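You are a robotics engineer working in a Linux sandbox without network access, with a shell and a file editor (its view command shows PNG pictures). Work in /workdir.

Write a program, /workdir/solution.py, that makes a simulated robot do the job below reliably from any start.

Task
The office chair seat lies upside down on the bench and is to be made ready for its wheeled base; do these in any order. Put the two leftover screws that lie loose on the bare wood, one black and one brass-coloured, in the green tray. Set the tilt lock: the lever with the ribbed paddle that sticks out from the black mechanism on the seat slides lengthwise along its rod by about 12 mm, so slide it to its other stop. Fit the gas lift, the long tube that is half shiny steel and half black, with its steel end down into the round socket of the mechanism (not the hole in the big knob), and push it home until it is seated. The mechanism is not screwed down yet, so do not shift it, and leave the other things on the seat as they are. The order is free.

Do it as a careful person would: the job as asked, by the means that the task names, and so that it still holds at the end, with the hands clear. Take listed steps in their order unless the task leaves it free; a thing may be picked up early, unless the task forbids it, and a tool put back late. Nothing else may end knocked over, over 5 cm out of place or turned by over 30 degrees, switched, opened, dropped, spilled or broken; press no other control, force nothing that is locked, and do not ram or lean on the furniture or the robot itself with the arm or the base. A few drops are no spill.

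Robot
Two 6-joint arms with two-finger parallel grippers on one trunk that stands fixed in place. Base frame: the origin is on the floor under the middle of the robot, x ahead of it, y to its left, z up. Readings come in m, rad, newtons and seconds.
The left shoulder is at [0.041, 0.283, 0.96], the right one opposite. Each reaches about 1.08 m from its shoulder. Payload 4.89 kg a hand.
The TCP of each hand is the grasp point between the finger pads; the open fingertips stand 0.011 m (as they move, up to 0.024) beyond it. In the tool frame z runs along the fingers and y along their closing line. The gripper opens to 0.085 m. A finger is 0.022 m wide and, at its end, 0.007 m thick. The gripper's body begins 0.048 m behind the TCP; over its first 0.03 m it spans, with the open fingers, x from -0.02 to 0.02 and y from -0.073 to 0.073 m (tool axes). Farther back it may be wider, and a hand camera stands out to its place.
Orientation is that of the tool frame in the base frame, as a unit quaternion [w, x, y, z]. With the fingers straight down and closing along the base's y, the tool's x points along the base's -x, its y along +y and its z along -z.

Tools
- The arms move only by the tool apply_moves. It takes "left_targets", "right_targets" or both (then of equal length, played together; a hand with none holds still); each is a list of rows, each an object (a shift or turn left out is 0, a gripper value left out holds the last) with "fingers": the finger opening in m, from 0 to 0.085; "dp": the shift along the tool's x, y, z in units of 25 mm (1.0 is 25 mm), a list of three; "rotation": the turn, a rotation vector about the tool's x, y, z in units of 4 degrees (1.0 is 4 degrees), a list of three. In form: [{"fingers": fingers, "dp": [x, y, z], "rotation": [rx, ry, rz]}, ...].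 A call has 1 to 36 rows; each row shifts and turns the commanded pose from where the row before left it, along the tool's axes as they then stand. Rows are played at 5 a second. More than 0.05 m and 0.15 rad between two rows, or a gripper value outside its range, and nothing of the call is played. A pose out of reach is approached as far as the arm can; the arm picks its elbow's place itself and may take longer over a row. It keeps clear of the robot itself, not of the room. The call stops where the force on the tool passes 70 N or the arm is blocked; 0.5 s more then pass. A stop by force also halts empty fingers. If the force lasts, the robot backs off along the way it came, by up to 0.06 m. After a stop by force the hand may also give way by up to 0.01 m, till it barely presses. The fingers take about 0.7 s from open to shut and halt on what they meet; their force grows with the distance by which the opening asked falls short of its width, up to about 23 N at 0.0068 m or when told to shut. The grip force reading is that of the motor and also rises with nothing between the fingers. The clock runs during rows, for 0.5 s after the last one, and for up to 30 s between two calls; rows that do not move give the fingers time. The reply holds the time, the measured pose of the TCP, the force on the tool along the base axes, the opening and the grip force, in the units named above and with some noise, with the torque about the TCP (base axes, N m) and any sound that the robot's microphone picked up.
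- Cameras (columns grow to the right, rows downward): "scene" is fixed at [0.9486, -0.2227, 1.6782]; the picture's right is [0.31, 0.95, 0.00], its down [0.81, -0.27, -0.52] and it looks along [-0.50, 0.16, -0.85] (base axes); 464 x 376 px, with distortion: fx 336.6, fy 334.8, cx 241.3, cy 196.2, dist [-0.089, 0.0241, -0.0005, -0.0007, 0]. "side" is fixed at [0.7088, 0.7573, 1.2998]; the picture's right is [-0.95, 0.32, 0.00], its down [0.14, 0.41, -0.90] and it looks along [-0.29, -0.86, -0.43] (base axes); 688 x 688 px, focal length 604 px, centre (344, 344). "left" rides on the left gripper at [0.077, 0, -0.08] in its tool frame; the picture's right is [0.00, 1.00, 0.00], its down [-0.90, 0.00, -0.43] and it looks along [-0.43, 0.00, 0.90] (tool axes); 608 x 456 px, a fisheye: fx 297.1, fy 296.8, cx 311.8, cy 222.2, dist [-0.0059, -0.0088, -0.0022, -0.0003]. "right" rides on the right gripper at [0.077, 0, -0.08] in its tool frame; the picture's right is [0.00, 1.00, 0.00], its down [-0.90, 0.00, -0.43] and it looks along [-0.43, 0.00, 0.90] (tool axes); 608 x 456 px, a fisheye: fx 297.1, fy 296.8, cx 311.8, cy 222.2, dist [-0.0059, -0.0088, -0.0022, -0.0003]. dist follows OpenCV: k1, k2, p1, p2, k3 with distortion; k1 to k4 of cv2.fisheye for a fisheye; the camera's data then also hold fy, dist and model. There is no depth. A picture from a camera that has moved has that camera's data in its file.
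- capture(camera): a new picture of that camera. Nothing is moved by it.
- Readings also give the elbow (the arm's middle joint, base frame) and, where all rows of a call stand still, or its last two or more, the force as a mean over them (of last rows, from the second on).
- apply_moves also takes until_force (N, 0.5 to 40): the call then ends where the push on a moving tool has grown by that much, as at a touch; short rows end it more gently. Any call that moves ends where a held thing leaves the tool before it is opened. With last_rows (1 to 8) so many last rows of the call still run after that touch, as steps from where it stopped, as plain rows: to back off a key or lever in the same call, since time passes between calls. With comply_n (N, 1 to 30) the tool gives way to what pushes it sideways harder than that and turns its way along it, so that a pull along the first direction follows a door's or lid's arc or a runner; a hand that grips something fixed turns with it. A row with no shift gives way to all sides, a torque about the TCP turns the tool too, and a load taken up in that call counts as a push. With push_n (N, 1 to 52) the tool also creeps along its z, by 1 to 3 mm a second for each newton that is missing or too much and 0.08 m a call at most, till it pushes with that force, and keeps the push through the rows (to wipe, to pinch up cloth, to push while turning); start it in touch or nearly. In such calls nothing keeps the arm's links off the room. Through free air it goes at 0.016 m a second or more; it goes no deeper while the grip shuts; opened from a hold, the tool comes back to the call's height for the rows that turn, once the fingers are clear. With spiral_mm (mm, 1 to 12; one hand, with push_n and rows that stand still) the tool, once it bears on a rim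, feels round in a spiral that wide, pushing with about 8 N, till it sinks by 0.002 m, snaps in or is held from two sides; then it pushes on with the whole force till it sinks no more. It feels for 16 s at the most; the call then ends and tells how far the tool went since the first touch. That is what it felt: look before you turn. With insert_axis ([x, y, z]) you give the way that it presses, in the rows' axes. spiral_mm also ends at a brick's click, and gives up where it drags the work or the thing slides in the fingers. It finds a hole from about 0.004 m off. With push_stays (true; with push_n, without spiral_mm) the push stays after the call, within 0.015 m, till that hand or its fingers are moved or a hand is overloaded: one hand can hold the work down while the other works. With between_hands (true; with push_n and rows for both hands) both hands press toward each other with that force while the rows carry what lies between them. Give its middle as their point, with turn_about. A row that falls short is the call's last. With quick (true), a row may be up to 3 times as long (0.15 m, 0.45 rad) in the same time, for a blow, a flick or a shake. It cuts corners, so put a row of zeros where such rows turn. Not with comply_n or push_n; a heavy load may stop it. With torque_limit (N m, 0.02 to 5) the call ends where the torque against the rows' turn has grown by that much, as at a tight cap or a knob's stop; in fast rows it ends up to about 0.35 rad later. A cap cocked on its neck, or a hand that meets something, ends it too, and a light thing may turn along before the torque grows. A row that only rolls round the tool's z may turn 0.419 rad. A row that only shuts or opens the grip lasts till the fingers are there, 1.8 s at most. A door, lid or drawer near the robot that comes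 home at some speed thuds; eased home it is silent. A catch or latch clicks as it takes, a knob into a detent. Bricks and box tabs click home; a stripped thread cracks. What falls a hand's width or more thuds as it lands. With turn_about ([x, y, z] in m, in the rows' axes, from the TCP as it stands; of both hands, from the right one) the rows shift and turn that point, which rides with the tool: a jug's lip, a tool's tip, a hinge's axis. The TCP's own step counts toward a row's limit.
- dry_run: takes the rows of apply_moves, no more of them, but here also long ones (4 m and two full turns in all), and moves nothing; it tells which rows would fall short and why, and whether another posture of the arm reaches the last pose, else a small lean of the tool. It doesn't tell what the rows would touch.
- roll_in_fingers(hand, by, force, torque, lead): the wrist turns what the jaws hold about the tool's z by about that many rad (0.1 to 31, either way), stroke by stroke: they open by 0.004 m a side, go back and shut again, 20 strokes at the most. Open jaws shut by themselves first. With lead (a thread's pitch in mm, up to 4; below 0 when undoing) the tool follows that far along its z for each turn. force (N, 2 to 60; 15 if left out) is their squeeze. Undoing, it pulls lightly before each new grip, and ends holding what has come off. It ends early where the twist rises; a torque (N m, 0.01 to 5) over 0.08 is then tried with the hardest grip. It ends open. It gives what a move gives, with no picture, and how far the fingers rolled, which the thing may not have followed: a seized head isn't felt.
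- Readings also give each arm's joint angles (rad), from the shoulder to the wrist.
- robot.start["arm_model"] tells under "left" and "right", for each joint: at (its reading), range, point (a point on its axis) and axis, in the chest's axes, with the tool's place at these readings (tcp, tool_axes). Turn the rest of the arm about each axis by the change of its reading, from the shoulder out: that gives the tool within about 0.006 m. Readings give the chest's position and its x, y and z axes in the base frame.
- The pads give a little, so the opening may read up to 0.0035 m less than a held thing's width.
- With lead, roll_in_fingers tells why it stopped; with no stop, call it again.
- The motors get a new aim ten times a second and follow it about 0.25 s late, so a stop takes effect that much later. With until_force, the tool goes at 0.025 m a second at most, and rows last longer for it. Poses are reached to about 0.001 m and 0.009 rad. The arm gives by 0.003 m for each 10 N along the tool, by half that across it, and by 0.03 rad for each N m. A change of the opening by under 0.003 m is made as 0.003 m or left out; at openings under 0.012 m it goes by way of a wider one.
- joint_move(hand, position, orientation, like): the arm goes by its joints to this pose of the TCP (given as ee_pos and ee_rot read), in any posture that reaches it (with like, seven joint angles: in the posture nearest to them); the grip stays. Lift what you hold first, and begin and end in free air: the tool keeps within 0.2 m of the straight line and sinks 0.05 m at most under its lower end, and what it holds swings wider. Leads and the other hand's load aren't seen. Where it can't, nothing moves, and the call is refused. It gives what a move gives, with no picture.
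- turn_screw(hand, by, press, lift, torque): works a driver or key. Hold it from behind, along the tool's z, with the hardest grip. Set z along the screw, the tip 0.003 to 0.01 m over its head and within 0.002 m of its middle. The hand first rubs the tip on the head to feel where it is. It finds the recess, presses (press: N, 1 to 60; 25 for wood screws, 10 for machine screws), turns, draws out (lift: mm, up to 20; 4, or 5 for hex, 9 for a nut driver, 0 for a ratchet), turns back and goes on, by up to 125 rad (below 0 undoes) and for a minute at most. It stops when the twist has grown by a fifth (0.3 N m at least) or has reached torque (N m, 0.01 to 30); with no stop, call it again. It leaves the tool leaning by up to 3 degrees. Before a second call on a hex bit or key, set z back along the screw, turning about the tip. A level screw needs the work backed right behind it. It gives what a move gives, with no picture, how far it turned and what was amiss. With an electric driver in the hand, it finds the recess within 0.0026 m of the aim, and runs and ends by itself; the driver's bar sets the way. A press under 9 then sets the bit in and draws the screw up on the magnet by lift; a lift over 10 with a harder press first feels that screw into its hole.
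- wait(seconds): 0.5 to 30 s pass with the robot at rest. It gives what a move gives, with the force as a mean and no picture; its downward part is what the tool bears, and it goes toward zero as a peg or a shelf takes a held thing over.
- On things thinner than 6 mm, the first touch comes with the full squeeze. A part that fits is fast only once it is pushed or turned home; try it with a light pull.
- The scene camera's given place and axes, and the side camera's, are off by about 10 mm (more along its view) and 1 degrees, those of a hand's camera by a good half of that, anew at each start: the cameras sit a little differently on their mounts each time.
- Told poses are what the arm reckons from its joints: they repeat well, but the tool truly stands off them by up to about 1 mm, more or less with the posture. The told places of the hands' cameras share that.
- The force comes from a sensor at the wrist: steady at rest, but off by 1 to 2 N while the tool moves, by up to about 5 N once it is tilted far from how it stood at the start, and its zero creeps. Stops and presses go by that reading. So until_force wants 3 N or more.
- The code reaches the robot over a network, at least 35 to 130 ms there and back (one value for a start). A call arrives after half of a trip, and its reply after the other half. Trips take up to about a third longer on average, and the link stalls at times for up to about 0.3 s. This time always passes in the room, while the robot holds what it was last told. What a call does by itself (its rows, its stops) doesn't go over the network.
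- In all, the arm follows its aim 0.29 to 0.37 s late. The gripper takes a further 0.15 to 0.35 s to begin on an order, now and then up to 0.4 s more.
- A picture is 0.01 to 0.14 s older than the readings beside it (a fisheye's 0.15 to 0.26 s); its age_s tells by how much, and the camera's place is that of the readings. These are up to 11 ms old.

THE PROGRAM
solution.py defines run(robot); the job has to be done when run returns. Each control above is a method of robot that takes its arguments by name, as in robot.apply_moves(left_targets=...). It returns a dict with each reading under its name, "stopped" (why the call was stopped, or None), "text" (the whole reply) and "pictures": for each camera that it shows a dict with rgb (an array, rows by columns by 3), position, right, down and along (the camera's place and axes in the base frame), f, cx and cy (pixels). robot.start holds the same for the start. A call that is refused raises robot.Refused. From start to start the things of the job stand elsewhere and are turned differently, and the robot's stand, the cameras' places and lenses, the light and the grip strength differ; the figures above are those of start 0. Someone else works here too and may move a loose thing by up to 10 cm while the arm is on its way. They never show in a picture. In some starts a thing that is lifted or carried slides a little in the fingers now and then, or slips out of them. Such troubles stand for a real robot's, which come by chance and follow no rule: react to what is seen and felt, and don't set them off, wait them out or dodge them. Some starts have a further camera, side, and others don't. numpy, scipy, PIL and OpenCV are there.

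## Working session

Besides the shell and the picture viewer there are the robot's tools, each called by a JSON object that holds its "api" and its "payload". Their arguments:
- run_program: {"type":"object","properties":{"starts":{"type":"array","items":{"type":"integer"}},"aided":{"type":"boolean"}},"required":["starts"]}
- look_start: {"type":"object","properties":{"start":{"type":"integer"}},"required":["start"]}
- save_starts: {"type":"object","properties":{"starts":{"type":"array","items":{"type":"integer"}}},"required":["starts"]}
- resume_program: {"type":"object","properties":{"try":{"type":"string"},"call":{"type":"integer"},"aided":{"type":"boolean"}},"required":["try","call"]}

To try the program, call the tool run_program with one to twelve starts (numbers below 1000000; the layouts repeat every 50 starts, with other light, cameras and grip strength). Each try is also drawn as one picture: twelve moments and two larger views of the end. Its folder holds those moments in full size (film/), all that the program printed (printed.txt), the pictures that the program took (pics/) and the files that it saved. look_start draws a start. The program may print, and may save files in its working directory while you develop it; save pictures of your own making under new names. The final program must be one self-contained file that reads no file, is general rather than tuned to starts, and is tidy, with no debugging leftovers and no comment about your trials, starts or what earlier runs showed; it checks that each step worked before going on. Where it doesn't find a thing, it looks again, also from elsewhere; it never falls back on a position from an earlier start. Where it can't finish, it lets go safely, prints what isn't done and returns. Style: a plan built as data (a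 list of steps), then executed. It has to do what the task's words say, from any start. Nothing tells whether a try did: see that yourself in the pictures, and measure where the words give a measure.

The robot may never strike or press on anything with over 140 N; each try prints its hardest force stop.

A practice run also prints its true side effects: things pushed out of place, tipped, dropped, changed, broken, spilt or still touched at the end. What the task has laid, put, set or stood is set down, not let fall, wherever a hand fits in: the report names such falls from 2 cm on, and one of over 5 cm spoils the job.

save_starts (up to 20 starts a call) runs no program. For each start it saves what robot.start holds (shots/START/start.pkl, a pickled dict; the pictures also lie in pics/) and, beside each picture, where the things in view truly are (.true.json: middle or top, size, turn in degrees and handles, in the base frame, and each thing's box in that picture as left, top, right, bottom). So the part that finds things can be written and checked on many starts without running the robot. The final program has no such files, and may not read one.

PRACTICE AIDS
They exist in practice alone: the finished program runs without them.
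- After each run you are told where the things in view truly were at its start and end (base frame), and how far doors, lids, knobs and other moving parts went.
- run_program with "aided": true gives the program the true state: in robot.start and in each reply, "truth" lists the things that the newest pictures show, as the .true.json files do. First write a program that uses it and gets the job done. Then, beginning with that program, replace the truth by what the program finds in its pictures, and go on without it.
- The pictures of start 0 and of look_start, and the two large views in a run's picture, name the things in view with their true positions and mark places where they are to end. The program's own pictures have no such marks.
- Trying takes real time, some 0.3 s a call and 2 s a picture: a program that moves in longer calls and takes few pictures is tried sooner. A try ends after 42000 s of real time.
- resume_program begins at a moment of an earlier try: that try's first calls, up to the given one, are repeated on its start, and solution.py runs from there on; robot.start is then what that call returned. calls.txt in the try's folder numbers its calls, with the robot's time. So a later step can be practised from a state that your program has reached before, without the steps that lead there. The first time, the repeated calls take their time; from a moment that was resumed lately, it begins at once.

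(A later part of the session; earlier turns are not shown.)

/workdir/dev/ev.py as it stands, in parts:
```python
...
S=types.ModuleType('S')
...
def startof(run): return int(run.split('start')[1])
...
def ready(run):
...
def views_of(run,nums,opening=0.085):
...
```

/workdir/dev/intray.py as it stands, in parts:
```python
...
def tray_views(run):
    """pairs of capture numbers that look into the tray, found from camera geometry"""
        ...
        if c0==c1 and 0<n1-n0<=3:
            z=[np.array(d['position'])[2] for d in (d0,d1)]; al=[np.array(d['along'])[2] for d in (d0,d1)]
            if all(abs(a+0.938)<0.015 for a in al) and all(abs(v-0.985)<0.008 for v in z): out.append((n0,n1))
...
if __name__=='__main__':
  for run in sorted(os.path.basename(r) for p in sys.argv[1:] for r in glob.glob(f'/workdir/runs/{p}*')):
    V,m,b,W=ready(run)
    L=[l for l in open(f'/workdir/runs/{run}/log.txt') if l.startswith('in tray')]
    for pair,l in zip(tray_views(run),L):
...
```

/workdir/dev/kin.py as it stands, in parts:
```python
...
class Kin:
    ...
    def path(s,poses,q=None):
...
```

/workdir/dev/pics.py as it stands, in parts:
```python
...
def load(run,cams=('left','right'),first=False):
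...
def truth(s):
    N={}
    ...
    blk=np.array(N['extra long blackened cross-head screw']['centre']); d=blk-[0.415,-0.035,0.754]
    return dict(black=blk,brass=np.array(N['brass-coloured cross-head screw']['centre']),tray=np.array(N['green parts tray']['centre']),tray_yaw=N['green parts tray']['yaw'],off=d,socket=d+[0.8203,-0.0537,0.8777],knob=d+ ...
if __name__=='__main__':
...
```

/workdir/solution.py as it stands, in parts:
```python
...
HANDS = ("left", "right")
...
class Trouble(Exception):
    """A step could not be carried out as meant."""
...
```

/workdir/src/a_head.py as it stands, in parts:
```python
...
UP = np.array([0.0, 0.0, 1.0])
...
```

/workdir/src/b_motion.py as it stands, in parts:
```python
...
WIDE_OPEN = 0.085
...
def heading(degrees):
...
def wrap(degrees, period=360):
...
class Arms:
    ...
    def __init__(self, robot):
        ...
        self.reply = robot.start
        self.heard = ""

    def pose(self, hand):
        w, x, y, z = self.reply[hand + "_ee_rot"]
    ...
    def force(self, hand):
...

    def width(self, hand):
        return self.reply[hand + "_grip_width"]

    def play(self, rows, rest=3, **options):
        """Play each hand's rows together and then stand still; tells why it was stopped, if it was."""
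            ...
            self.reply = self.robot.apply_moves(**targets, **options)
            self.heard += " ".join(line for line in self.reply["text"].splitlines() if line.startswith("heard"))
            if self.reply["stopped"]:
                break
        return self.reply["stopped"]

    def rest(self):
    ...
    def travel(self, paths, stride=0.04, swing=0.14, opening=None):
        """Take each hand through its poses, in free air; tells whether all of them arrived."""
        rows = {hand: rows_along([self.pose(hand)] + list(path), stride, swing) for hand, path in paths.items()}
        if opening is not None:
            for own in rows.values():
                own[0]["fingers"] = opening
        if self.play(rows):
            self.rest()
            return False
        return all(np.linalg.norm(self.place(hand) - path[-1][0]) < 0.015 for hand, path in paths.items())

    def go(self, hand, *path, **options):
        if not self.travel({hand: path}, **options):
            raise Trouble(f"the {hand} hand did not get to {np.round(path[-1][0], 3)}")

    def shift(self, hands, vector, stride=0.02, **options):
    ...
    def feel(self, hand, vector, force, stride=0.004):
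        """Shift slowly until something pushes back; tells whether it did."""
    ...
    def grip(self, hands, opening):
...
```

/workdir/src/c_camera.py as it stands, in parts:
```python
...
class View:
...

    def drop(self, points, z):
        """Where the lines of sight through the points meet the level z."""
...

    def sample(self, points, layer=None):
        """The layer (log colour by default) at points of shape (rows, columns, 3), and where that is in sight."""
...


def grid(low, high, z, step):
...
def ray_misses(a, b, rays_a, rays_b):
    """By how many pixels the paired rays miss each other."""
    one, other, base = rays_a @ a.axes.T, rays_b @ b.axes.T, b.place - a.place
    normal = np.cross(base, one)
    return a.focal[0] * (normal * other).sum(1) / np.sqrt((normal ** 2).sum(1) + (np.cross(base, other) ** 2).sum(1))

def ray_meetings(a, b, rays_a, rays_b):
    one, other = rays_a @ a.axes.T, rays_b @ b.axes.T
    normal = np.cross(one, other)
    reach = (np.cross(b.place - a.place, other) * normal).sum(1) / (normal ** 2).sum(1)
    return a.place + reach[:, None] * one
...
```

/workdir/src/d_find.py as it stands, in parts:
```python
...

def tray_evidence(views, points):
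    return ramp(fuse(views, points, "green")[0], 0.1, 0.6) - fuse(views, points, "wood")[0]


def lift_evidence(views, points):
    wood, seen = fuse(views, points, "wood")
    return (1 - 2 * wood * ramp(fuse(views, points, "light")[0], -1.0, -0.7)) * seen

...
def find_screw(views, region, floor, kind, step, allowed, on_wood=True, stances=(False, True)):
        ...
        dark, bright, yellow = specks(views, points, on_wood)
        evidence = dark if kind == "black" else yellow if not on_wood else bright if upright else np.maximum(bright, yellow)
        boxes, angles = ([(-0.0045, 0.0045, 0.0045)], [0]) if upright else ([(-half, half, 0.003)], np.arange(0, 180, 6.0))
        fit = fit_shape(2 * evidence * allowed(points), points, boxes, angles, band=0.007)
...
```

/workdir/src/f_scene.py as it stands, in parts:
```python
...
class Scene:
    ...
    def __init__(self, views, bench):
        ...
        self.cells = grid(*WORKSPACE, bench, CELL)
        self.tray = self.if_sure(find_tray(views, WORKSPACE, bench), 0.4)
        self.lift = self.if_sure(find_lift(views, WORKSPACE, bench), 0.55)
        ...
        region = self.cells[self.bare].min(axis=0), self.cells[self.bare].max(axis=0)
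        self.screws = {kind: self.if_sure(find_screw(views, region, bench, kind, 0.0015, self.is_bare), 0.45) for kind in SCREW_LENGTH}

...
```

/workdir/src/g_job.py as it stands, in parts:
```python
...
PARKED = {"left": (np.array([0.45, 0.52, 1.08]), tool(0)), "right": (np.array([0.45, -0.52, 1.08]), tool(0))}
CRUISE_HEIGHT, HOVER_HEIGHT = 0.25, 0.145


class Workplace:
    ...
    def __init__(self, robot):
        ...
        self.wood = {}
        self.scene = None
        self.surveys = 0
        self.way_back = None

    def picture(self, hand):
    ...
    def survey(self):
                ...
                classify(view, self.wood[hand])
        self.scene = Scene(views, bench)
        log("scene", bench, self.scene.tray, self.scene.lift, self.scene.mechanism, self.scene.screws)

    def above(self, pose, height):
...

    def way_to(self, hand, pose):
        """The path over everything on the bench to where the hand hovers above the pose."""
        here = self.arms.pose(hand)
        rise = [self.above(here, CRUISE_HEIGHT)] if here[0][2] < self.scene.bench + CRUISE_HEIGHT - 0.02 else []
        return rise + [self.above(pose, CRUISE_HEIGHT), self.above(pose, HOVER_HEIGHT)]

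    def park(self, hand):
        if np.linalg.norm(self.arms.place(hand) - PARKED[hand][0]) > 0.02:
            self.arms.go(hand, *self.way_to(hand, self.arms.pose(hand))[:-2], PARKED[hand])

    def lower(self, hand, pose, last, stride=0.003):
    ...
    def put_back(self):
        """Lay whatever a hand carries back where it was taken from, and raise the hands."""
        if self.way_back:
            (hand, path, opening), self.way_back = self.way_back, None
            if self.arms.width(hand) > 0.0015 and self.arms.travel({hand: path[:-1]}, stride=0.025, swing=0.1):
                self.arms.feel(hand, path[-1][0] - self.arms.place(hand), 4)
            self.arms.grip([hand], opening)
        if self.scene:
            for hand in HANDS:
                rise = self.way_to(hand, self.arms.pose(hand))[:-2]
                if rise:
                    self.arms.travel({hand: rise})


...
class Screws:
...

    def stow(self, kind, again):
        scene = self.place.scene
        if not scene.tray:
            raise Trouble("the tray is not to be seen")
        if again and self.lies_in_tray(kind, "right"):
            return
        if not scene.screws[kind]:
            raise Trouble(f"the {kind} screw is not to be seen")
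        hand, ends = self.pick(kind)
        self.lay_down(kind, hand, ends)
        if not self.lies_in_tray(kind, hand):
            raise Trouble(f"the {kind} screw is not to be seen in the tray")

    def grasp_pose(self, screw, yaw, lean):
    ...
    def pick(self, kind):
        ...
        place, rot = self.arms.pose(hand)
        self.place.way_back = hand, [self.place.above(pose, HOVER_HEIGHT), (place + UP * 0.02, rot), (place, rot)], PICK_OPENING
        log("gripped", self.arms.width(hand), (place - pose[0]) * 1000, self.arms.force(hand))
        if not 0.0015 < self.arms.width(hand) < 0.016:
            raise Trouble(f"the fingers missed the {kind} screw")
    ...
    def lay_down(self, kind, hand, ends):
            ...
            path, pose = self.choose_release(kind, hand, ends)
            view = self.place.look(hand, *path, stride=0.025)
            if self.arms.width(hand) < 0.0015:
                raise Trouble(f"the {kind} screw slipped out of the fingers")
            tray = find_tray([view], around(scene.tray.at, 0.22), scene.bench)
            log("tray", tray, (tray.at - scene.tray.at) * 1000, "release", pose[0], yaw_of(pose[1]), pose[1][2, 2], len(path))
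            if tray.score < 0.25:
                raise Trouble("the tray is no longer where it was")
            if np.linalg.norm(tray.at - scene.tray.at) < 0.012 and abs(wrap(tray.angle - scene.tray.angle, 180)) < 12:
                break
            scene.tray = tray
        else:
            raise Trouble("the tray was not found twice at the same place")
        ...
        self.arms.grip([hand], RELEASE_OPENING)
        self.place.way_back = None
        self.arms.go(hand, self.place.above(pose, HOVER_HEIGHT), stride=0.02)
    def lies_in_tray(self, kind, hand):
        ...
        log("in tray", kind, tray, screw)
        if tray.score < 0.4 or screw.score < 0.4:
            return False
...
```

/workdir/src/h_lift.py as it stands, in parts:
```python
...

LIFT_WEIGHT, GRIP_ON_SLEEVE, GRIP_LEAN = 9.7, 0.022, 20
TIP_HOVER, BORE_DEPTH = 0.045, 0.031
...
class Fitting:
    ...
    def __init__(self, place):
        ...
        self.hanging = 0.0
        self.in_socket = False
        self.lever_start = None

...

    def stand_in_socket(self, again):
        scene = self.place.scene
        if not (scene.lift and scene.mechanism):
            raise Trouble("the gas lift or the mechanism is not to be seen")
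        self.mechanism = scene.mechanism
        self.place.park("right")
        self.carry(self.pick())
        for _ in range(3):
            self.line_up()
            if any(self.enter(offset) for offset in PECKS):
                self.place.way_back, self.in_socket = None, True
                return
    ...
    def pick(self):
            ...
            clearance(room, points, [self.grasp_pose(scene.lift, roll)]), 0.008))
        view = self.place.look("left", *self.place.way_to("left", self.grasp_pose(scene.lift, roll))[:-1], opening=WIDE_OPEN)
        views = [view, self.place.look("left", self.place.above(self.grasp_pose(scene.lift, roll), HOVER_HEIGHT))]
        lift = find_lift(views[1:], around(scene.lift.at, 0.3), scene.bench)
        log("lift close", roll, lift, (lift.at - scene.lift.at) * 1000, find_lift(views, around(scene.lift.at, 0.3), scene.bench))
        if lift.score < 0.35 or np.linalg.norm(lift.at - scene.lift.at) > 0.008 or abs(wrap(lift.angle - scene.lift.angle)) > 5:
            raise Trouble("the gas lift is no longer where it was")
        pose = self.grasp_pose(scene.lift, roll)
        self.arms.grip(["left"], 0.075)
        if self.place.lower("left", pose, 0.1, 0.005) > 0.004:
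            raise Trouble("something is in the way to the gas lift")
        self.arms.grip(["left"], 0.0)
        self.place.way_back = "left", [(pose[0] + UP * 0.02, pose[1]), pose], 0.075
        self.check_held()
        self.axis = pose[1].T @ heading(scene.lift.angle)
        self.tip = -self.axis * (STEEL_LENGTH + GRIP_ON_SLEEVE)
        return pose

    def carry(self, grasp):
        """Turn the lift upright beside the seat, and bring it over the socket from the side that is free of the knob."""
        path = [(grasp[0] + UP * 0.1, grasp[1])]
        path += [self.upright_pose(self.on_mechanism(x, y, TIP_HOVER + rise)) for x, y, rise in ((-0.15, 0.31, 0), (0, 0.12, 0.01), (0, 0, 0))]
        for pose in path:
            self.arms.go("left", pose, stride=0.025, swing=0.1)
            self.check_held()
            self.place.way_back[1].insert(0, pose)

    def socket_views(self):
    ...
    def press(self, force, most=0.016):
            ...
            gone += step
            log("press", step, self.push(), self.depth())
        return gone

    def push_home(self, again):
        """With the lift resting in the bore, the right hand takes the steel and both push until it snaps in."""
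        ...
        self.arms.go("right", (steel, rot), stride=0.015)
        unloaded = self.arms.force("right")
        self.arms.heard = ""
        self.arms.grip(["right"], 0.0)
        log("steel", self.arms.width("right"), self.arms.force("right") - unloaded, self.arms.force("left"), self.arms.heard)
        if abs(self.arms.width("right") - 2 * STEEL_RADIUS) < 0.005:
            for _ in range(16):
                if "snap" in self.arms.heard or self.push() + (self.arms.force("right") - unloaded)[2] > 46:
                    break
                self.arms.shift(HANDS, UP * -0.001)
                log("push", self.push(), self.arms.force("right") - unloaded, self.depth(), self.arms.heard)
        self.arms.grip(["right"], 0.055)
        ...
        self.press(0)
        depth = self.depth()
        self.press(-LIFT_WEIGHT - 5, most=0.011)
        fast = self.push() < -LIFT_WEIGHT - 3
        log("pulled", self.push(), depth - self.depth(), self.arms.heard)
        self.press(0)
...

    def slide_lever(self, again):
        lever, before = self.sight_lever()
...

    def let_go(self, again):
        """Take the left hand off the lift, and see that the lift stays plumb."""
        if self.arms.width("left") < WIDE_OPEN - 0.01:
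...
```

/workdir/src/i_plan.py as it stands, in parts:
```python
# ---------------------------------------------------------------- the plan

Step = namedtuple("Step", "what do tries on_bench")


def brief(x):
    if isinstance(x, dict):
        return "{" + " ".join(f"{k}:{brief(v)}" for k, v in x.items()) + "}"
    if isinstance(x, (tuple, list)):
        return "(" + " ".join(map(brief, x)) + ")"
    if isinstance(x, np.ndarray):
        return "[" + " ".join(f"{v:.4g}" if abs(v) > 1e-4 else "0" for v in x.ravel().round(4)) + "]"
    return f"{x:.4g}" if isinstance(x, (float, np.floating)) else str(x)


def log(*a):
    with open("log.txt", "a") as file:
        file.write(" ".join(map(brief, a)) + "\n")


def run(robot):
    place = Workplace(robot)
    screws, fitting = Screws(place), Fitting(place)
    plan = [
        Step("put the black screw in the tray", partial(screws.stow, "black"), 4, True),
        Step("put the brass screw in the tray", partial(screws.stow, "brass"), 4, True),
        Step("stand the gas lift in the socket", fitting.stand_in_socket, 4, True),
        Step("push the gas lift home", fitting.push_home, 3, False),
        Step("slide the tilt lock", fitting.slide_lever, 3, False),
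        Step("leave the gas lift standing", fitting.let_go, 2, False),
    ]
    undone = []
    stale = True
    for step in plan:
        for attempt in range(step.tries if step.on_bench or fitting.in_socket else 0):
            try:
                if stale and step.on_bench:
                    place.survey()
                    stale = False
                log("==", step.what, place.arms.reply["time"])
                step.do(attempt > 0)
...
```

```bash
cd /workdir && cat > /tmp/a.py <<'E'
from ev import *
from intray import tray_views
import re
def match(evidence, points, boxes, at, angle, band=0.012):
    outside = S.beside(points, boxes, at, angle)
    return (evidence[outside < 0].mean() - evidence[(outside >= 0) & (outside < band)].mean()) / 2
for run in sorted(os.path.basename(r) for r in glob.glob('/workdir/runs/02[56]*')):
    V,m,b,W=ready(run); P=load(run); nums=[p[0] for p in P]
    l=open(f'/workdir/runs/{run}/log.txt').readline()
    at=np.array(re.findall(r'\[([^\]]+)\]',l)[0].split(),float); ang=float(l.split(']')[1].split()[0])
    for a,_ in tray_views(run):
        n,c,d=P[nums.index(a)-1]
        if d['position'][2]>0.95: continue
        v=S.View(d,c,0.008,m[c]); S.classify(v,W[c])
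        best=S.find_tray([v],S.around(at,0.22),b)
        pts=S.grid(*S.around(at,0.2),at[2],0.002); ev=S.tray_evidence([v],pts)
        own=match(ev,pts,S.TRAY_SHAPE,at,ang)
        print(run,n,'best %.2f own %.2f'%(best.score,own),'| moved',*[' '.join('%.2f'%(match(ev,pts,S.TRAY_SHAPE,at+dd*S.heading(ang+k),ang)/best.score) for k in (0,180,90,270))+' |' for dd in (0.012,0.025,0.04)])
E
dev/py /tmp/a.py
```

```text
025_start11 41 best 0.54 own 0.45 | moved 0.61 0.68 0.71 0.43 | 0.49 0.56 0.51 0.20 | 0.38 0.52 0.40 0.02 |
025_start11 65 best 0.33 own 0.28 | moved 0.58 0.51 0.90 0.46 | 0.52 0.37 0.87 0.08 | 0.42 0.26 0.79 -0.05 |
025_start29 41 best 0.51 own 0.50 | moved 0.97 0.57 0.56 0.42 | 0.89 0.38 0.37 0.26 | 0.74 0.24 0.22 0.22 |
025_start29 67 best 0.75 own 0.71 | moved 0.68 0.63 0.46 0.81 | 0.61 0.49 0.32 0.66 | 0.53 0.33 0.18 0.42 |
025_start3 41 best 0.66 own 0.60 | moved 0.53 0.68 0.89 0.50 | 0.41 0.56 0.70 0.32 | 0.31 0.49 0.50 0.15 |
025_start3 66 best 0.55 own 0.54 | moved 0.68 0.66 0.89 0.38 | 0.61 0.51 0.78 0.25 | 0.54 0.40 0.43 0.09 |
025_start9 41 best 0.62 own 0.54 | moved 0.54 0.62 0.89 0.45 | 0.35 0.53 0.71 0.28 | 0.25 0.46 0.44 0.13 |
025_start9 65 best 0.63 own 0.61 | moved 0.76 0.64 0.76 0.49 | 0.62 0.50 0.55 0.32 | 0.53 0.37 0.36 0.16 |
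026_start1 41 best 0.57 own 0.51 | moved 0.64 0.58 0.92 0.38 | 0.42 0.43 0.80 0.18 | 0.28 0.38 0.61 0.01 |
026_start1 65 best 0.53 own 0.54 | moved 0.87 0.66 0.51 0.57 | 0.76 0.54 0.34 0.39 | 0.73 0.39 0.19 0.26 |
026_start10 41 best 0.63 own 0.53 | moved 0.50 0.50 0.89 0.50 | 0.39 0.34 0.60 0.35 | 0.19 0.29 0.35 0.18 |
026_start10 65 best 0.49 own 0.48 | moved 0.69 0.60 0.71 0.60 | 0.62 0.40 0.44 0.38 | 0.48 0.28 0.25 0.25 |
026_start2 41 best 0.60 own 0.50 | moved 0.48 0.53 0.92 0.47 | 0.35 0.43 0.68 0.29 | 0.24 0.38 0.46 0.09 |
026_start2 66 best 0.72 own 0.70 | moved 0.85 0.76 0.52 0.61 | 0.58 0.66 0.31 0.42 | 0.46 0.57 0.21 0.26 |
026_start4 88 best 0.53 own 0.45 | moved 0.58 0.65 0.77 0.40 | 0.59 0.55 0.55 0.15 | 0.44 0.51 0.40 0.01 |
026_start4 111 best 0.46 own 0.44 | moved 0.76 0.63 0.90 0.33 | 0.66 0.51 0.78 0.10 | 0.56 0.41 0.52 0.01 |
026_start5 41 best 0.66 own 0.66 | moved 0.66 0.82 0.57 0.56 | 0.52 0.76 0.35 0.41 | 0.37 0.67 0.24 0.25 |
026_start5 112 best 0.49 own 0.45 | moved 0.57 0.95 0.51 0.49 | 0.35 0.73 0.37 0.33 | 0.17 0.66 0.24 0.26 |
026_start6 41 best 0.69 own 0.69 | moved 0.67 0.92 0.52 0.59 | 0.54 0.78 0.36 0.40 | 0.41 0.63 0.23 0.25 |
026_start6 70 best 0.68 own 0.50 | moved 0.60 0.91 0.38 0.20 | 0.48 0.93 0.23 0.09 | 0.36 0.82 0.15 0.03 |
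026_start7 41 best 0.52 own 0.44 | moved 0.48 0.37 0.93 0.43 | 0.38 0.22 0.66 0.28 | 0.39 0.20 0.45 0.19 |
026_start7 65 best 0.54 own 0.52 | moved 0.71 0.49 0.89 0.51 | 0.61 0.36 0.74 0.23 | 0.53 0.30 0.43 0.10 |
026_start8 41 best 0.43 own 0.33 | moved 0.52 0.33 0.93 0.33 | 0.45 0.19 0.78 0.16 | 0.46 0.15 0.48 0.06 |
026_start8 65 best 0.45 own 0.42 | moved 0.75 0.50 0.88 0.49 | 0.67 0.39 0.66 0.19 | 0.57 0.29 0.29 0.12 |
```

```bash
cd /workdir && python3 - <<'E'
p='/workdir/src/d_find.py'; s=open(p).read()
old=s[s.index("def tray_evidence"):s.index("def lift_evidence")]
new='''def tray_evidence(views, points):
    """Only within its footprint does the tray show both at the level of its rim and at that of its foot."""
    return np.min([ramp(fuse(views, level, "green")[0], 0.1, 0.6) - fuse(views, level, "wood")[0]
                   for level in (points, points - UP * (TRAY_HEIGHT - 2 * TRAY_FLOOR))], axis=0)


'''
s=s.replace(old,new)
open(p,'w').write(s)
E
cat > dev/traylow.py <<'E'
from ev import *
from intray import tray_views
for run in sorted(os.path.basename(r) for p in sys.argv[1:] for r in glob.glob(f'/workdir/runs/{p}*')):
    V,m,b,W=ready(run); P=load(run); nums=[p[0] for p in P]; t=truth(startof(run))
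    f=lambda x:'%.2f d %5.1f %5.1f a %4.1f'%(x.score,*((x.at-t['tray'])[:2]*1000),S.wrap(x.angle-t['tray_yaw'],90))
    o=['survey '+f(S.find_tray(V,S.WORKSPACE,b))]
    for a,a2 in tray_views(run):
        n,c,d=P[nums.index(a)-1]
        if d['position'][2]>0.95: continue
        v=S.View(d,c,0.008,m[c]); S.classify(v,W[c])
        o.append('low '+f(S.find_tray([v],S.around(t['tray'],0.22),b)))
    o.append('high '+f(S.find_tray(views_of(run,(a,a2)),S.around(t['tray'],0.2),b)))
    print(run,*o,sep=' | ')
E
dev/py dev/traylow.py 025 026
```

```text
025_start11 | survey 0.64 d   0.0  -0.5 a -0.4 | low 0.53 d   0.5   0.5 a  0.4 | low 0.30 d  -1.0   0.5 a -2.0 | high 0.74 d  -1.0  -1.0 a -0.4
025_start29 | survey 0.83 d   1.5  -1.0 a  0.2 | low 0.51 d   2.0  -1.0 a -0.6 | low 0.73 d   0.5   0.5 a  0.2 | high 0.87 d   0.5   0.5 a  0.2
025_start3 | survey 0.89 d   0.5   1.0 a  0.6 | low 0.63 d   0.5   0.5 a  0.8 | low 0.53 d  -0.5   0.5 a  0.8 | high 0.92 d   0.5  -1.0 a  0.6
025_start9 | survey 0.77 d   1.0   0.0 a  0.2 | low 0.62 d   0.5   0.5 a -0.6 | low 0.62 d   0.5   0.5 a  0.2 | high 0.90 d   0.5   0.5 a  0.2
026_start1 | survey 0.86 d   0.0   0.0 a -0.4 | low 0.55 d   0.5   0.5 a -0.4 | low 0.51 d   0.5  -1.0 a -1.2 | high 0.66 d   0.5  -1.0 a -0.4
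026_start10 | survey 0.76 d  -1.0  -1.5 a  0.2 | low 0.62 d   0.5   0.5 a  0.2 | low 0.47 d  -1.0  -1.0 a  0.2 | high 0.87 d  -1.0  -1.0 a -0.6
026_start2 | survey 0.75 d   0.0  -0.5 a  0.8 | low 0.59 d  -1.0   0.5 a  0.0 | low 0.70 d   2.0  -2.5 a  0.8 | high 0.79 d   0.5  -1.0 a  0.8
026_start4 | survey 0.77 d   1.5   0.5 a -0.6 | low 0.48 d  -1.0  -1.0 a -2.0 | low 0.45 d  -1.0   0.5 a -0.4 | high 0.73 d   0.5   0.5 a -0.6
026_start5 | survey 0.82 d   0.0  -1.0 a -0.6 | low 0.67 d   0.5  -1.0 a -0.6 | low 0.47 d   0.5  -1.0 a  0.2 | high 0.92 d   0.5  -1.0 a  0.2
026_start6 | survey 0.85 d   1.0  -0.5 a -0.6 | low 0.70 d   0.5  -1.0 a -0.6 | low 0.64 d   2.0   0.5 a -0.6 | high 0.90 d   0.5   0.5 a -0.6
026_start7 | survey 0.83 d   0.0  -0.5 a -0.2 | low 0.47 d   0.5   0.5 a -0.2 | low 0.51 d  -1.0  -1.0 a -0.2 | high 0.84 d   0.5  -1.0 a -0.2
026_start8 | survey 0.77 d  -0.5   0.0 a  0.8 | low 0.41 d   0.5   2.0 a  0.0 | low 0.42 d   0.5   0.5 a  0.8 | high 0.85 d   0.5   0.5 a  0.0
```

```bash
cd /workdir && cp -r src v/src_026 && python3 - <<'E'
def sub(f,*pairs):
    p='/workdir/src/'+f; s=open(p).read()
    for a,b in pairs:
        assert s.count(a)==1,(f,a,s.count(a))
        s=s.replace(a,b)
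    open(p,'w').write(s)

sub('b_motion.py',
('''        self.heard = ""

''','''        self.snapped = False

'''),
('''    def width(self, hand):''','''    def torque(self, hand):
        return np.array(self.reply[hand + "_torque"])

    def width(self, hand):'''),
('''            self.heard += " ".join(line for line in self.reply["text"].splitlines() if line.startswith("heard"))
            if self.reply["stopped"]:
''','''            self.snapped |= any(line.startswith("heard") and "snap" in line for line in self.reply["text"].splitlines())
            log(*[line for line in self.reply["text"].splitlines() if line.startswith("heard")], only=True)
            if self.reply["stopped"]:
                log("stopped:", self.reply["stopped"], self.reply["time"], self.place("left"), self.place("right"), self.width("left"), self.width("right"))
'''),
('''in free air; tells whether all of them arrived."""''','''in free air; tells what kept them from arriving, if anything did."""'''),
('''        if self.play(rows):
            self.rest()
            return False
        return all(np.linalg.norm(self.place(hand) - path[-1][0]) < 0.015 for hand, path in paths.items())

    def go(self, hand, *path, **options):
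        if not self.travel({hand: path}, **options):
            raise Trouble(f"the {hand} hand did not get to {np.round(path[-1][0], 3)}")
''','''        stopped = self.play(rows)
        if stopped:
            self.rest()
            return stopped
        return "out of reach" if any(np.linalg.norm(self.place(hand) - path[-1][0]) > 0.015 for hand, path in paths.items()) else None

    def go(self, hand, *path, **options):
        hindrance = self.travel({hand: path}, **options)
        if hindrance:
            raise Trouble(f"the {hand} hand did not get to {np.round(path[-1][0], 3)} ({hindrance})")
'''))

s=open('/workdir/src/c_camera.py').read()
a=s.index("    def drop(self"); b=s.index("    def sample(self")
open('/workdir/src/c_camera.py','w').write(s[:a]+s[b:])
sub('c_camera.py',
('''    one, other, base = rays_a @ a.axes.T, rays_b @ b.axes.T, b.place - a.place
    normal = np.cross(base, one)
    return a.focal[0] * (normal * other).sum(1) / np.sqrt((normal ** 2).sum(1) + (np.cross(base, other) ** 2).sum(1))''',
'''    one, two, base = rays_a @ a.axes.T, rays_b @ b.axes.T, b.place - a.place
    normal = np.cross(base, one)
    return a.focal[0] * (normal * two).sum(1) / np.sqrt((normal ** 2).sum(1) + (np.cross(base, two) ** 2).sum(1))'''),
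('''    one, other = rays_a @ a.axes.T, rays_b @ b.axes.T
    normal = np.cross(one, other)
    reach = (np.cross(b.place - a.place, other) * normal)''','''    one, two = rays_a @ a.axes.T, rays_b @ b.axes.T
    normal = np.cross(one, two)
    reach = (np.cross(b.place - a.place, two) * normal)'''))
sub('d_find.py',
('''        evidence = dark if kind == "black" else yellow if not on_wood else bright if upright else np.maximum(bright, yellow)
''','''        brassy = yellow if not on_wood else bright if upright else np.maximum(bright, yellow)
        evidence = dark if kind == "black" else brassy
'''))
sub('f_scene.py',
("0.0015, self.is_bare), 0.45)","0.0015, self.is_bare), 0.38)"),
("self.tray = self.if_sure(find_tray(views, WORKSPACE, bench), 0.4)","self.tray = self.if_sure(find_tray(views, WORKSPACE, bench), 0.35)"))

sub('g_job.py',
('''        self.scene = None
        self.surveys = 0
''','''        self.scene = None
        self.stale = True
        self.surveys = 0
'''),
('''        self.scene = Scene(views, bench)
        log("scene", bench, self.scene.tray, self.scene.lift, self.scene.mechanism, self.scene.screws)
''','''        self.scene, self.stale = Scene(views, bench), False
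        log("scene", bench, self.scene.tray, self.scene.lift, self.scene.mechanism, self.scene.screws)

    def current_scene(self):
        if self.stale:
            self.survey()
        return self.scene
'''),
('''    def way_to(self, hand, pose):
        """The path over everything on the bench to where the hand hovers above the pose."""
        here = self.arms.pose(hand)
        rise = [self.above(here, CRUISE_HEIGHT)] if here[0][2] < self.scene.bench + CRUISE_HEIGHT - 0.02 else []
        return rise + [self.above(pose, CRUISE_HEIGHT), self.above(pose, HOVER_HEIGHT)]

    def park(self, hand):
        if np.linalg.norm(self.arms.place(hand) - PARKED[hand][0]) > 0.02:
            self.arms.go(hand, *self.way_to(hand, self.arms.pose(hand))[:-2], PARKED[hand])
''','''    def way_up(self, hand):
        here = self.arms.pose(hand)
        return [self.above(here, CRUISE_HEIGHT)] if self.scene and here[0][2] < self.scene.bench + CRUISE_HEIGHT - 0.02 else []

    def way_to(self, hand, pose):
        """The path over everything on the bench to where the hand hovers above the pose."""
        return self.way_up(hand) + [self.above(pose, CRUISE_HEIGHT), self.above(pose, HOVER_HEIGHT)]

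    def park(self, hand):
        if np.linalg.norm(self.arms.place(hand) - PARKED[hand][0]) > 0.02:
            self.arms.go(hand, *self.way_up(hand), PARKED[hand])
'''),
('''        """Lay whatever a hand carries back where it was taken from, and raise the hands."""
        if self.way_back:
            (hand, path, opening), self.way_back = self.way_back, None
            if self.arms.width(hand) > 0.0015 and self.arms.travel({hand: path[:-1]}, stride=0.025, swing=0.1):
                self.arms.feel(hand, path[-1][0] - self.arms.place(hand), 4)
            self.arms.grip([hand], opening)
        if self.scene:
            for hand in HANDS:
                rise = self.way_to(hand, self.arms.pose(hand))[:-2]
                if rise:
                    self.arms.travel({hand: rise})
''','''        """Lay whatever a hand carries back where it was taken from, raise the hands, and trust the scene no longer."""
        self.stale = True
        if self.way_back:
            (hand, path, opening), self.way_back = self.way_back, None
            if self.arms.width(hand) > EMPTY and not self.arms.travel({hand: path[:-1]}, stride=0.025, swing=0.1):
                self.arms.feel(hand, path[-1][0] - self.arms.place(hand), 4)
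            self.arms.grip([hand], opening)
        for hand in HANDS:
            if self.way_up(hand):
                self.arms.travel({hand: self.way_up(hand)})
'''),
('''CRUISE_HEIGHT, HOVER_HEIGHT = 0.25, 0.145
''','''CRUISE_HEIGHT, HOVER_HEIGHT = 0.25, 0.145
EMPTY = 0.0015
'''),
('''    def stow(self, kind, again):
        scene = self.place.scene
        if not scene.tray:
            raise Trouble("the tray is not to be seen")
        if again and self.lies_in_tray(kind, "right"):
            return
        if not scene.screws[kind]:
            raise Trouble(f"the {kind} screw is not to be seen")
        hand, ends = self.pick(kind)
        self.lay_down(kind, hand, ends)
        if not self.lies_in_tray(kind, hand):
            raise Trouble(f"the {kind} screw is not to be seen in the tray")
''','''    def stow(self, kind):
        scene = self.place.current_scene()
        if not scene.tray:
            raise Trouble("the tray is not to be seen")
        hand = "right"
        if scene.screws[kind]:
            hand, ends = self.pick(kind)
            self.lay_down(kind, hand, ends)
        if not self.lies_in_tray(kind, hand):
            raise Trouble(f"the {kind} screw is not to be seen in the tray")
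'''),
("hand, [self.place.above(pose, HOVER_HEIGHT), (place + UP * 0.02, rot), (place, rot)], PICK_OPENING","hand, [(place + UP * 0.035, rot), (place, rot)], PICK_OPENING"),
("if not 0.0015 < self.arms.width(hand) < 0.016:","if not EMPTY < self.arms.width(hand) < 0.016:"),
('''            view = self.place.look(hand, *path, stride=0.025)
            if self.arms.width(hand) < 0.0015:
''','''            view = self.place.look(hand, *path, stride=0.025)
            self.place.way_back[1][:0] = path[::-1]
            if self.arms.width(hand) < EMPTY:
'''),
('''            if tray.score < 0.25:
                raise Trouble("the tray is no longer where it was")
            if np.linalg.norm(tray.at - scene.tray.at) < 0.012 and abs(wrap(tray.angle - scene.tray.angle, 180)) < 12:
                break
            scene.tray = tray
''','''            if np.linalg.norm(tray.at - scene.tray.at) < 0.008 and abs(wrap(tray.angle - scene.tray.angle, 180)) < 8:
                break
            if tray.score < 0.3:
                raise Trouble("the tray is no longer where it was")
            scene.tray = tray
'''),
("if tray.score < 0.4 or screw.score < 0.4:","if tray.score < 0.35 or screw.score < 0.45:"))

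sub('h_lift.py',
("LIFT_WEIGHT, GRIP_ON_SLEEVE, GRIP_LEAN = 9.7, 0.022, 20","LIFT_WEIGHT, BALANCE_ON_SLEEVE, GRIP_ON_SLEEVE, GRIP_LEAN = 9.7, 0.01, 0.022, 20"),
('''        self.in_socket = False
''',''),
('''    def stand_in_socket(self, again):
        scene = self.place.scene
''','''    def stand_in_socket(self):
        scene = self.place.current_scene()
'''),
("        self.carry(self.pick())\n","        self.pick()\n        self.carry()\n"),
("self.place.way_back, self.in_socket = None, True","self.place.way_back = None"),
('''        view = self.place.look("left", *self.place.way_to("left", self.grasp_pose(scene.lift, roll))[:-1], opening=WIDE_OPEN)
        views = [view, self.place.look("left", self.place.above(self.grasp_pose(scene.lift, roll), HOVER_HEIGHT))]
        lift = find_lift(views[1:], around(scene.lift.at, 0.3), scene.bench)
        log("lift close", roll, lift, (lift.at - scene.lift.at) * 1000, find_lift(views, around(scene.lift.at, 0.3), scene.bench))
''','''        pose = self.grasp_pose(scene.lift, roll)
        view = self.place.look("left", *self.place.way_to("left", pose), opening=WIDE_OPEN)
        lift = find_lift([view], around(scene.lift.at, 0.3), scene.bench)
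        log("lift close", roll, lift, (lift.at - scene.lift.at) * 1000)
'''),
('''        pose = self.grasp_pose(scene.lift, roll)
        self.arms.grip(["left"], 0.075)
''','''        self.arms.grip(["left"], 0.075)
'''),
('''        self.arms.grip(["left"], 0.0)
        self.place.way_back = "left", [(pose[0] + UP * 0.02, pose[1]), pose], 0.075
        self.check_held()
        self.axis = pose[1].T @ heading(scene.lift.angle)
        self.tip = -self.axis * (STEEL_LENGTH + GRIP_ON_SLEEVE)
        return pose

    def carry(self, grasp):
''','''        unloaded = self.arms.torque("left")
        self.arms.grip(["left"], 0.0)
        self.place.way_back = "left", [(pose[0] + UP * 0.02, pose[1]), pose], 0.075
        self.check_held()
        self.bring((pose[0] + UP * 0.1, pose[1]))
        balance = (self.arms.torque("left") - unloaded) @ heading(scene.lift.angle + 90) / LIFT_WEIGHT
        log("balance", balance, self.arms.torque("left"), unloaded, self.arms.force("left"), self.arms.width("left"))
        if abs(GRIP_ON_SLEEVE + balance - BALANCE_ON_SLEEVE) > 0.02:
            raise Trouble("by its balance, the gas lift is not held where it was meant to be")
        self.axis = pose[1].T @ heading(scene.lift.angle)
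        self.tip = -self.axis * (STEEL_LENGTH + GRIP_ON_SLEEVE)

    def bring(self, pose):
        self.arms.go("left", pose, stride=0.025, swing=0.1)
        self.check_held()
        self.place.way_back[1].insert(0, pose)

    def carry(self):
'''),
('''        path = [(grasp[0] + UP * 0.1, grasp[1])]
        path += [self.upright_pose(self.on_mechanism(x, y, TIP_HOVER + rise)) for x, y, rise in ((-0.15, 0.31, 0), (0, 0.12, 0.01), (0, 0, 0))]
        for pose in path:
            self.arms.go("left", pose, stride=0.025, swing=0.1)
            self.check_held()
            self.place.way_back[1].insert(0, pose)
''','''        for x, y, rise in ((-0.15, 0.31, 0), (0, 0.12, 0.01), (0, 0, 0)):
            self.bring(self.upright_pose(self.on_mechanism(x, y, TIP_HOVER + rise)))
'''),
('''            log("press", step, self.push(), self.depth())
        return gone
''','''            log("press", step, self.push(), self.depth())
'''),
("def push_home(self, again):","def push_home(self):"),
('''        unloaded = self.arms.force("right")
        self.arms.heard = ""
        self.arms.grip(["right"], 0.0)
        log("steel", self.arms.width("right"), self.arms.force("right") - unloaded, self.arms.force("left"), self.arms.heard)
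''','''        unloaded = self.arms.force("right")
        self.arms.snapped = False
        self.arms.grip(["right"], 0.0)
        log("steel", self.arms.width("right"), self.arms.force("right") - unloaded, self.arms.force("left"))
'''),
('''if "snap" in self.arms.heard or''','''if self.arms.snapped or'''),
('''self.arms.force("right") - unloaded, self.depth(), self.arms.heard)''','''self.arms.force("right") - unloaded, self.depth())'''),
('''        depth = self.depth()
''',''),
('''log("pulled", self.push(), depth - self.depth(), self.arms.heard)''','''log("pulled", self.push(), self.depth())'''),
("def slide_lever(self, again):","def slide_lever(self):"),
('''        self.arms.heard = ""
''',''),
('''self.arms.force("left"), self.arms.heard)''','''self.arms.force("left"))'''),
('''    def let_go(self, again):
''','''    def back_off(self):
        """Draw the right hand back if it is at the mechanism, and ease the left hand's push."""
        place, rot = self.arms.pose("right")
        if self.arms.width("right") < 0.035:
            self.arms.grip(["right"], self.arms.width("right") + 0.028)
        if self.arms.width("right") < WIDE_OPEN - 0.01:
            self.arms.travel({"right": [(place - rot[:, 2] * 0.08, rot)]}, stride=0.02)
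        if self.arms.width("left") < WIDE_OPEN - 0.01:
            self.press(0)

    def let_go(self):
'''),
('''        self.place.park("right")
        if np.linalg.norm(axis[:2]) > np.radians(2.5):
            raise Trouble("the gas lift leans")
''','''        if score < 0.15 or np.linalg.norm(axis[:2]) > np.radians(2.5):
            raise Trouble("the gas lift is not seen to stand plumb")
'''))

open('/workdir/src/i_plan.py','w').write('''# ---------------------------------------------------------------- the plan

Step = namedtuple("Step", "what do recover tries after", defaults=[None])


def make_plan(place):
    screws, fitting = Screws(place), Fitting(place)
    standing = "stand the gas lift in the socket"
    return [
        Step("put the black screw in the tray", partial(screws.stow, "black"), place.put_back, 6),
        Step("put the brass screw in the tray", partial(screws.stow, "brass"), place.put_back, 6),
        Step(standing, fitting.stand_in_socket, place.put_back, 7),
        Step("push the gas lift home", fitting.push_home, fitting.back_off, 4, after=standing),
        Step("slide the tilt lock", fitting.slide_lever, fitting.back_off, 3, after=standing),
        Step("let go of the gas lift", fitting.let_go, fitting.back_off, 2, after=standing),
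        Step("take the right hand away", partial(place.park, "right"), place.arms.rest, 2),
        Step("take the left hand away", partial(place.park, "left"), place.arms.rest, 2),
    ]


def carry_out(step, mishaps):
    """Try the step until its own checks pass; tells whether they did."""
    for _ in range(step.tries):
        try:
            log("==", step.what)
            step.do()
            return True
        except mishaps as mishap:
            print(f"{step.what}: {mishap}")
            log("TROUBLE", type(mishap).__name__, mishap)
            with suppress(*mishaps):
                step.recover()
    return False


def run(robot):
    mishaps = (Trouble, robot.Refused, ValueError, IndexError, cv2.error)
    undone = []
    for step in make_plan(Workplace(robot)):
        if step.after in undone or not carry_out(step, mishaps):
            undone.append(step.what)
    print("not done: " + "; ".join(undone) if undone else "all done")
''')
open('/workdir/dev/logdefs.txt','w').write('''

def brief(x):
    if isinstance(x, dict):
        return "{" + " ".join(f"{k}:{brief(v)}" for k, v in x.items()) + "}"
    if isinstance(x, (tuple, list)):
        return "(" + " ".join(map(brief, x)) + ")"
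    if isinstance(x, np.ndarray):
        return "[" + " ".join(f"{v:.4g}" if abs(v) > 1e-4 else "0" for v in x.ravel().round(4)) + "]"
    return f"{x:.4g}" if isinstance(x, (float, np.floating)) else str(x)


def log(*a, only=False):
    if a:
        with open("log.txt", "a") as file:
            file.write(" ".join(map(brief, a)) + "\\n")
''')
open('/workdir/dev/build.py','w').write('''"""dev/build.py [final]: src/*.py -> solution.py (dev version with log(), or the stripped final one)"""
import glob,re,sys,ast
s=''.join(open(f).read() for f in sorted(glob.glob('/workdir/src/*.py')))
if 'final' in sys.argv:
    s=re.sub(r'^ *log\\(.*\\)\\n','',s,flags=re.M)
    assert not re.search(r'(?<![.\\w])log\\(',s)
else:
    s+=open('/workdir/dev/logdefs.txt').read()
ast.parse(s)
open('/workdir/solution.py','w').write(s)
print(len(s.splitlines()),'lines')
''')
E
python3 dev/build.py; python3 -c "import pyflakes" ; sed -n '/^class Screws/,/def grasp_pose/p' solution.py
```

```text
1247 lines
class Screws:
    """Takes the loose screws to the tray."""

    def __init__(self, place):
        self.place = place
        self.arms = place.arms
        self.stowed = []

    def stow(self, kind):
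        scene = self.place.current_scene()
        if not scene.tray:
            raise Trouble("the tray is not to be seen")
        hand = "right"
        if scene.screws[kind]:
            hand, ends = self.pick(kind)
            self.lay_down(kind, hand, ends)
        if not self.lies_in_tray(kind, hand):
            raise Trouble(f"the {kind} screw is not to be seen in the tray")

    def grasp_pose(self, screw, yaw, lean):Traceback (most recent call last):
  File "<string>", line 1, in <module>
    import pyflakes
ModuleNotFoundError: No module named 'pyflakes'
```

```bash
cd /workdir && python3 - <<'E'
def sub(f,*pairs):
    p='/workdir/src/'+f; s=open(p).read()
    for a,b in pairs:
        assert s.count(a)==1,(f,a,s.count(a))
        s=s.replace(a,b)
    open(p,'w').write(s)
sub('g_job.py',
("(place + UP * 0.035, rot)","(place + UP * 0.05, rot)"),
('''            if self.arms.width(hand) > EMPTY and not self.arms.travel({hand: path[:-1]}, stride=0.025, swing=0.1):
                self.arms.feel(hand, path[-1][0] - self.arms.place(hand), 4)
''','''            for pose in path[:-1]:
                if self.arms.width(hand) > EMPTY:
                    self.arms.travel({hand: [pose]}, stride=0.025, swing=0.1)
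            if self.arms.width(hand) > EMPTY:
                self.arms.feel(hand, path[-1][0] - self.arms.place(hand), 4)
'''))
sub('b_motion.py',
('''        if opening is not None:
            for own in rows.values():
                own[0]["fingers"] = opening
''','''        if opening is not None:
            rows = {hand: [{**row, "fingers": opening} for row in own] for hand, own in rows.items()}
'''))
sub('h_lift.py',
('''        if self.arms.width("left") < WIDE_OPEN - 0.01:
            self.press(0)
            self.arms.grip(["left"], WIDE_OPEN)
            place, rot = self.arms.pose("left")
            self.arms.go("left", (place - rot[:, 2] * 0.14, rot), stride=0.02)
''','''        self.ease()
        self.arms.grip(["left"], WIDE_OPEN)
        place, rot = self.arms.pose("left")
        away = np.linalg.norm((place - self.mechanism.at)[:2])
        self.arms.go("left", (place - rot[:, 2] * (0.14 - away), rot), stride=0.02)
'''),
('''        if self.arms.width("left") < WIDE_OPEN - 0.01:
            self.press(0)

''','''        self.ease()

    def ease(self):
        if self.arms.width("left") < WIDE_OPEN - 0.01:
            self.press(0)

'''))
E
python3 dev/build.py; sed -n '/^def poses_along/,/^class Arms/p' solution.py | head -20
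```

```text
1252 lines
def poses_along(path, stride, swing):
    """The path in short steps; the yaw never crosses 180 degrees, so the wrist does not wind up."""
    poses = [path[0]]
    for (p0, r0), (p1, r1) in zip(path, path[1:]):
        yaw0, yaw1 = yaw_of(r0), yaw_of(r1)
        base = turn(UP, -yaw0) @ r0
        tilt = Rotation.from_matrix(base.T @ turn(UP, -yaw1) @ r1).as_rotvec(degrees=True)
        angle = np.radians(abs(yaw1 - yaw0) + np.linalg.norm(tilt))
        count = int(np.ceil(max(np.linalg.norm(p1 - p0) / stride, angle / swing)))
        poses += [(p0 + share * (p1 - p0), turn(UP, yaw0 + share * (yaw1 - yaw0)) @ base @ turn(tilt, share))
                  for share in np.linspace(0, 1, count + 1)[1:]]
    return poses


def rows_along(path, stride, swing):
    poses = poses_along(path, stride, swing)
    return [{"dp": list(r0.T @ (p1 - p0) / 0.025), "rotation": list(Rotation.from_matrix(r0.T @ r1).as_rotvec(degrees=True) / 4)}
            for (p0, r0), (p1, r1) in zip(poses, poses[1:])]
```

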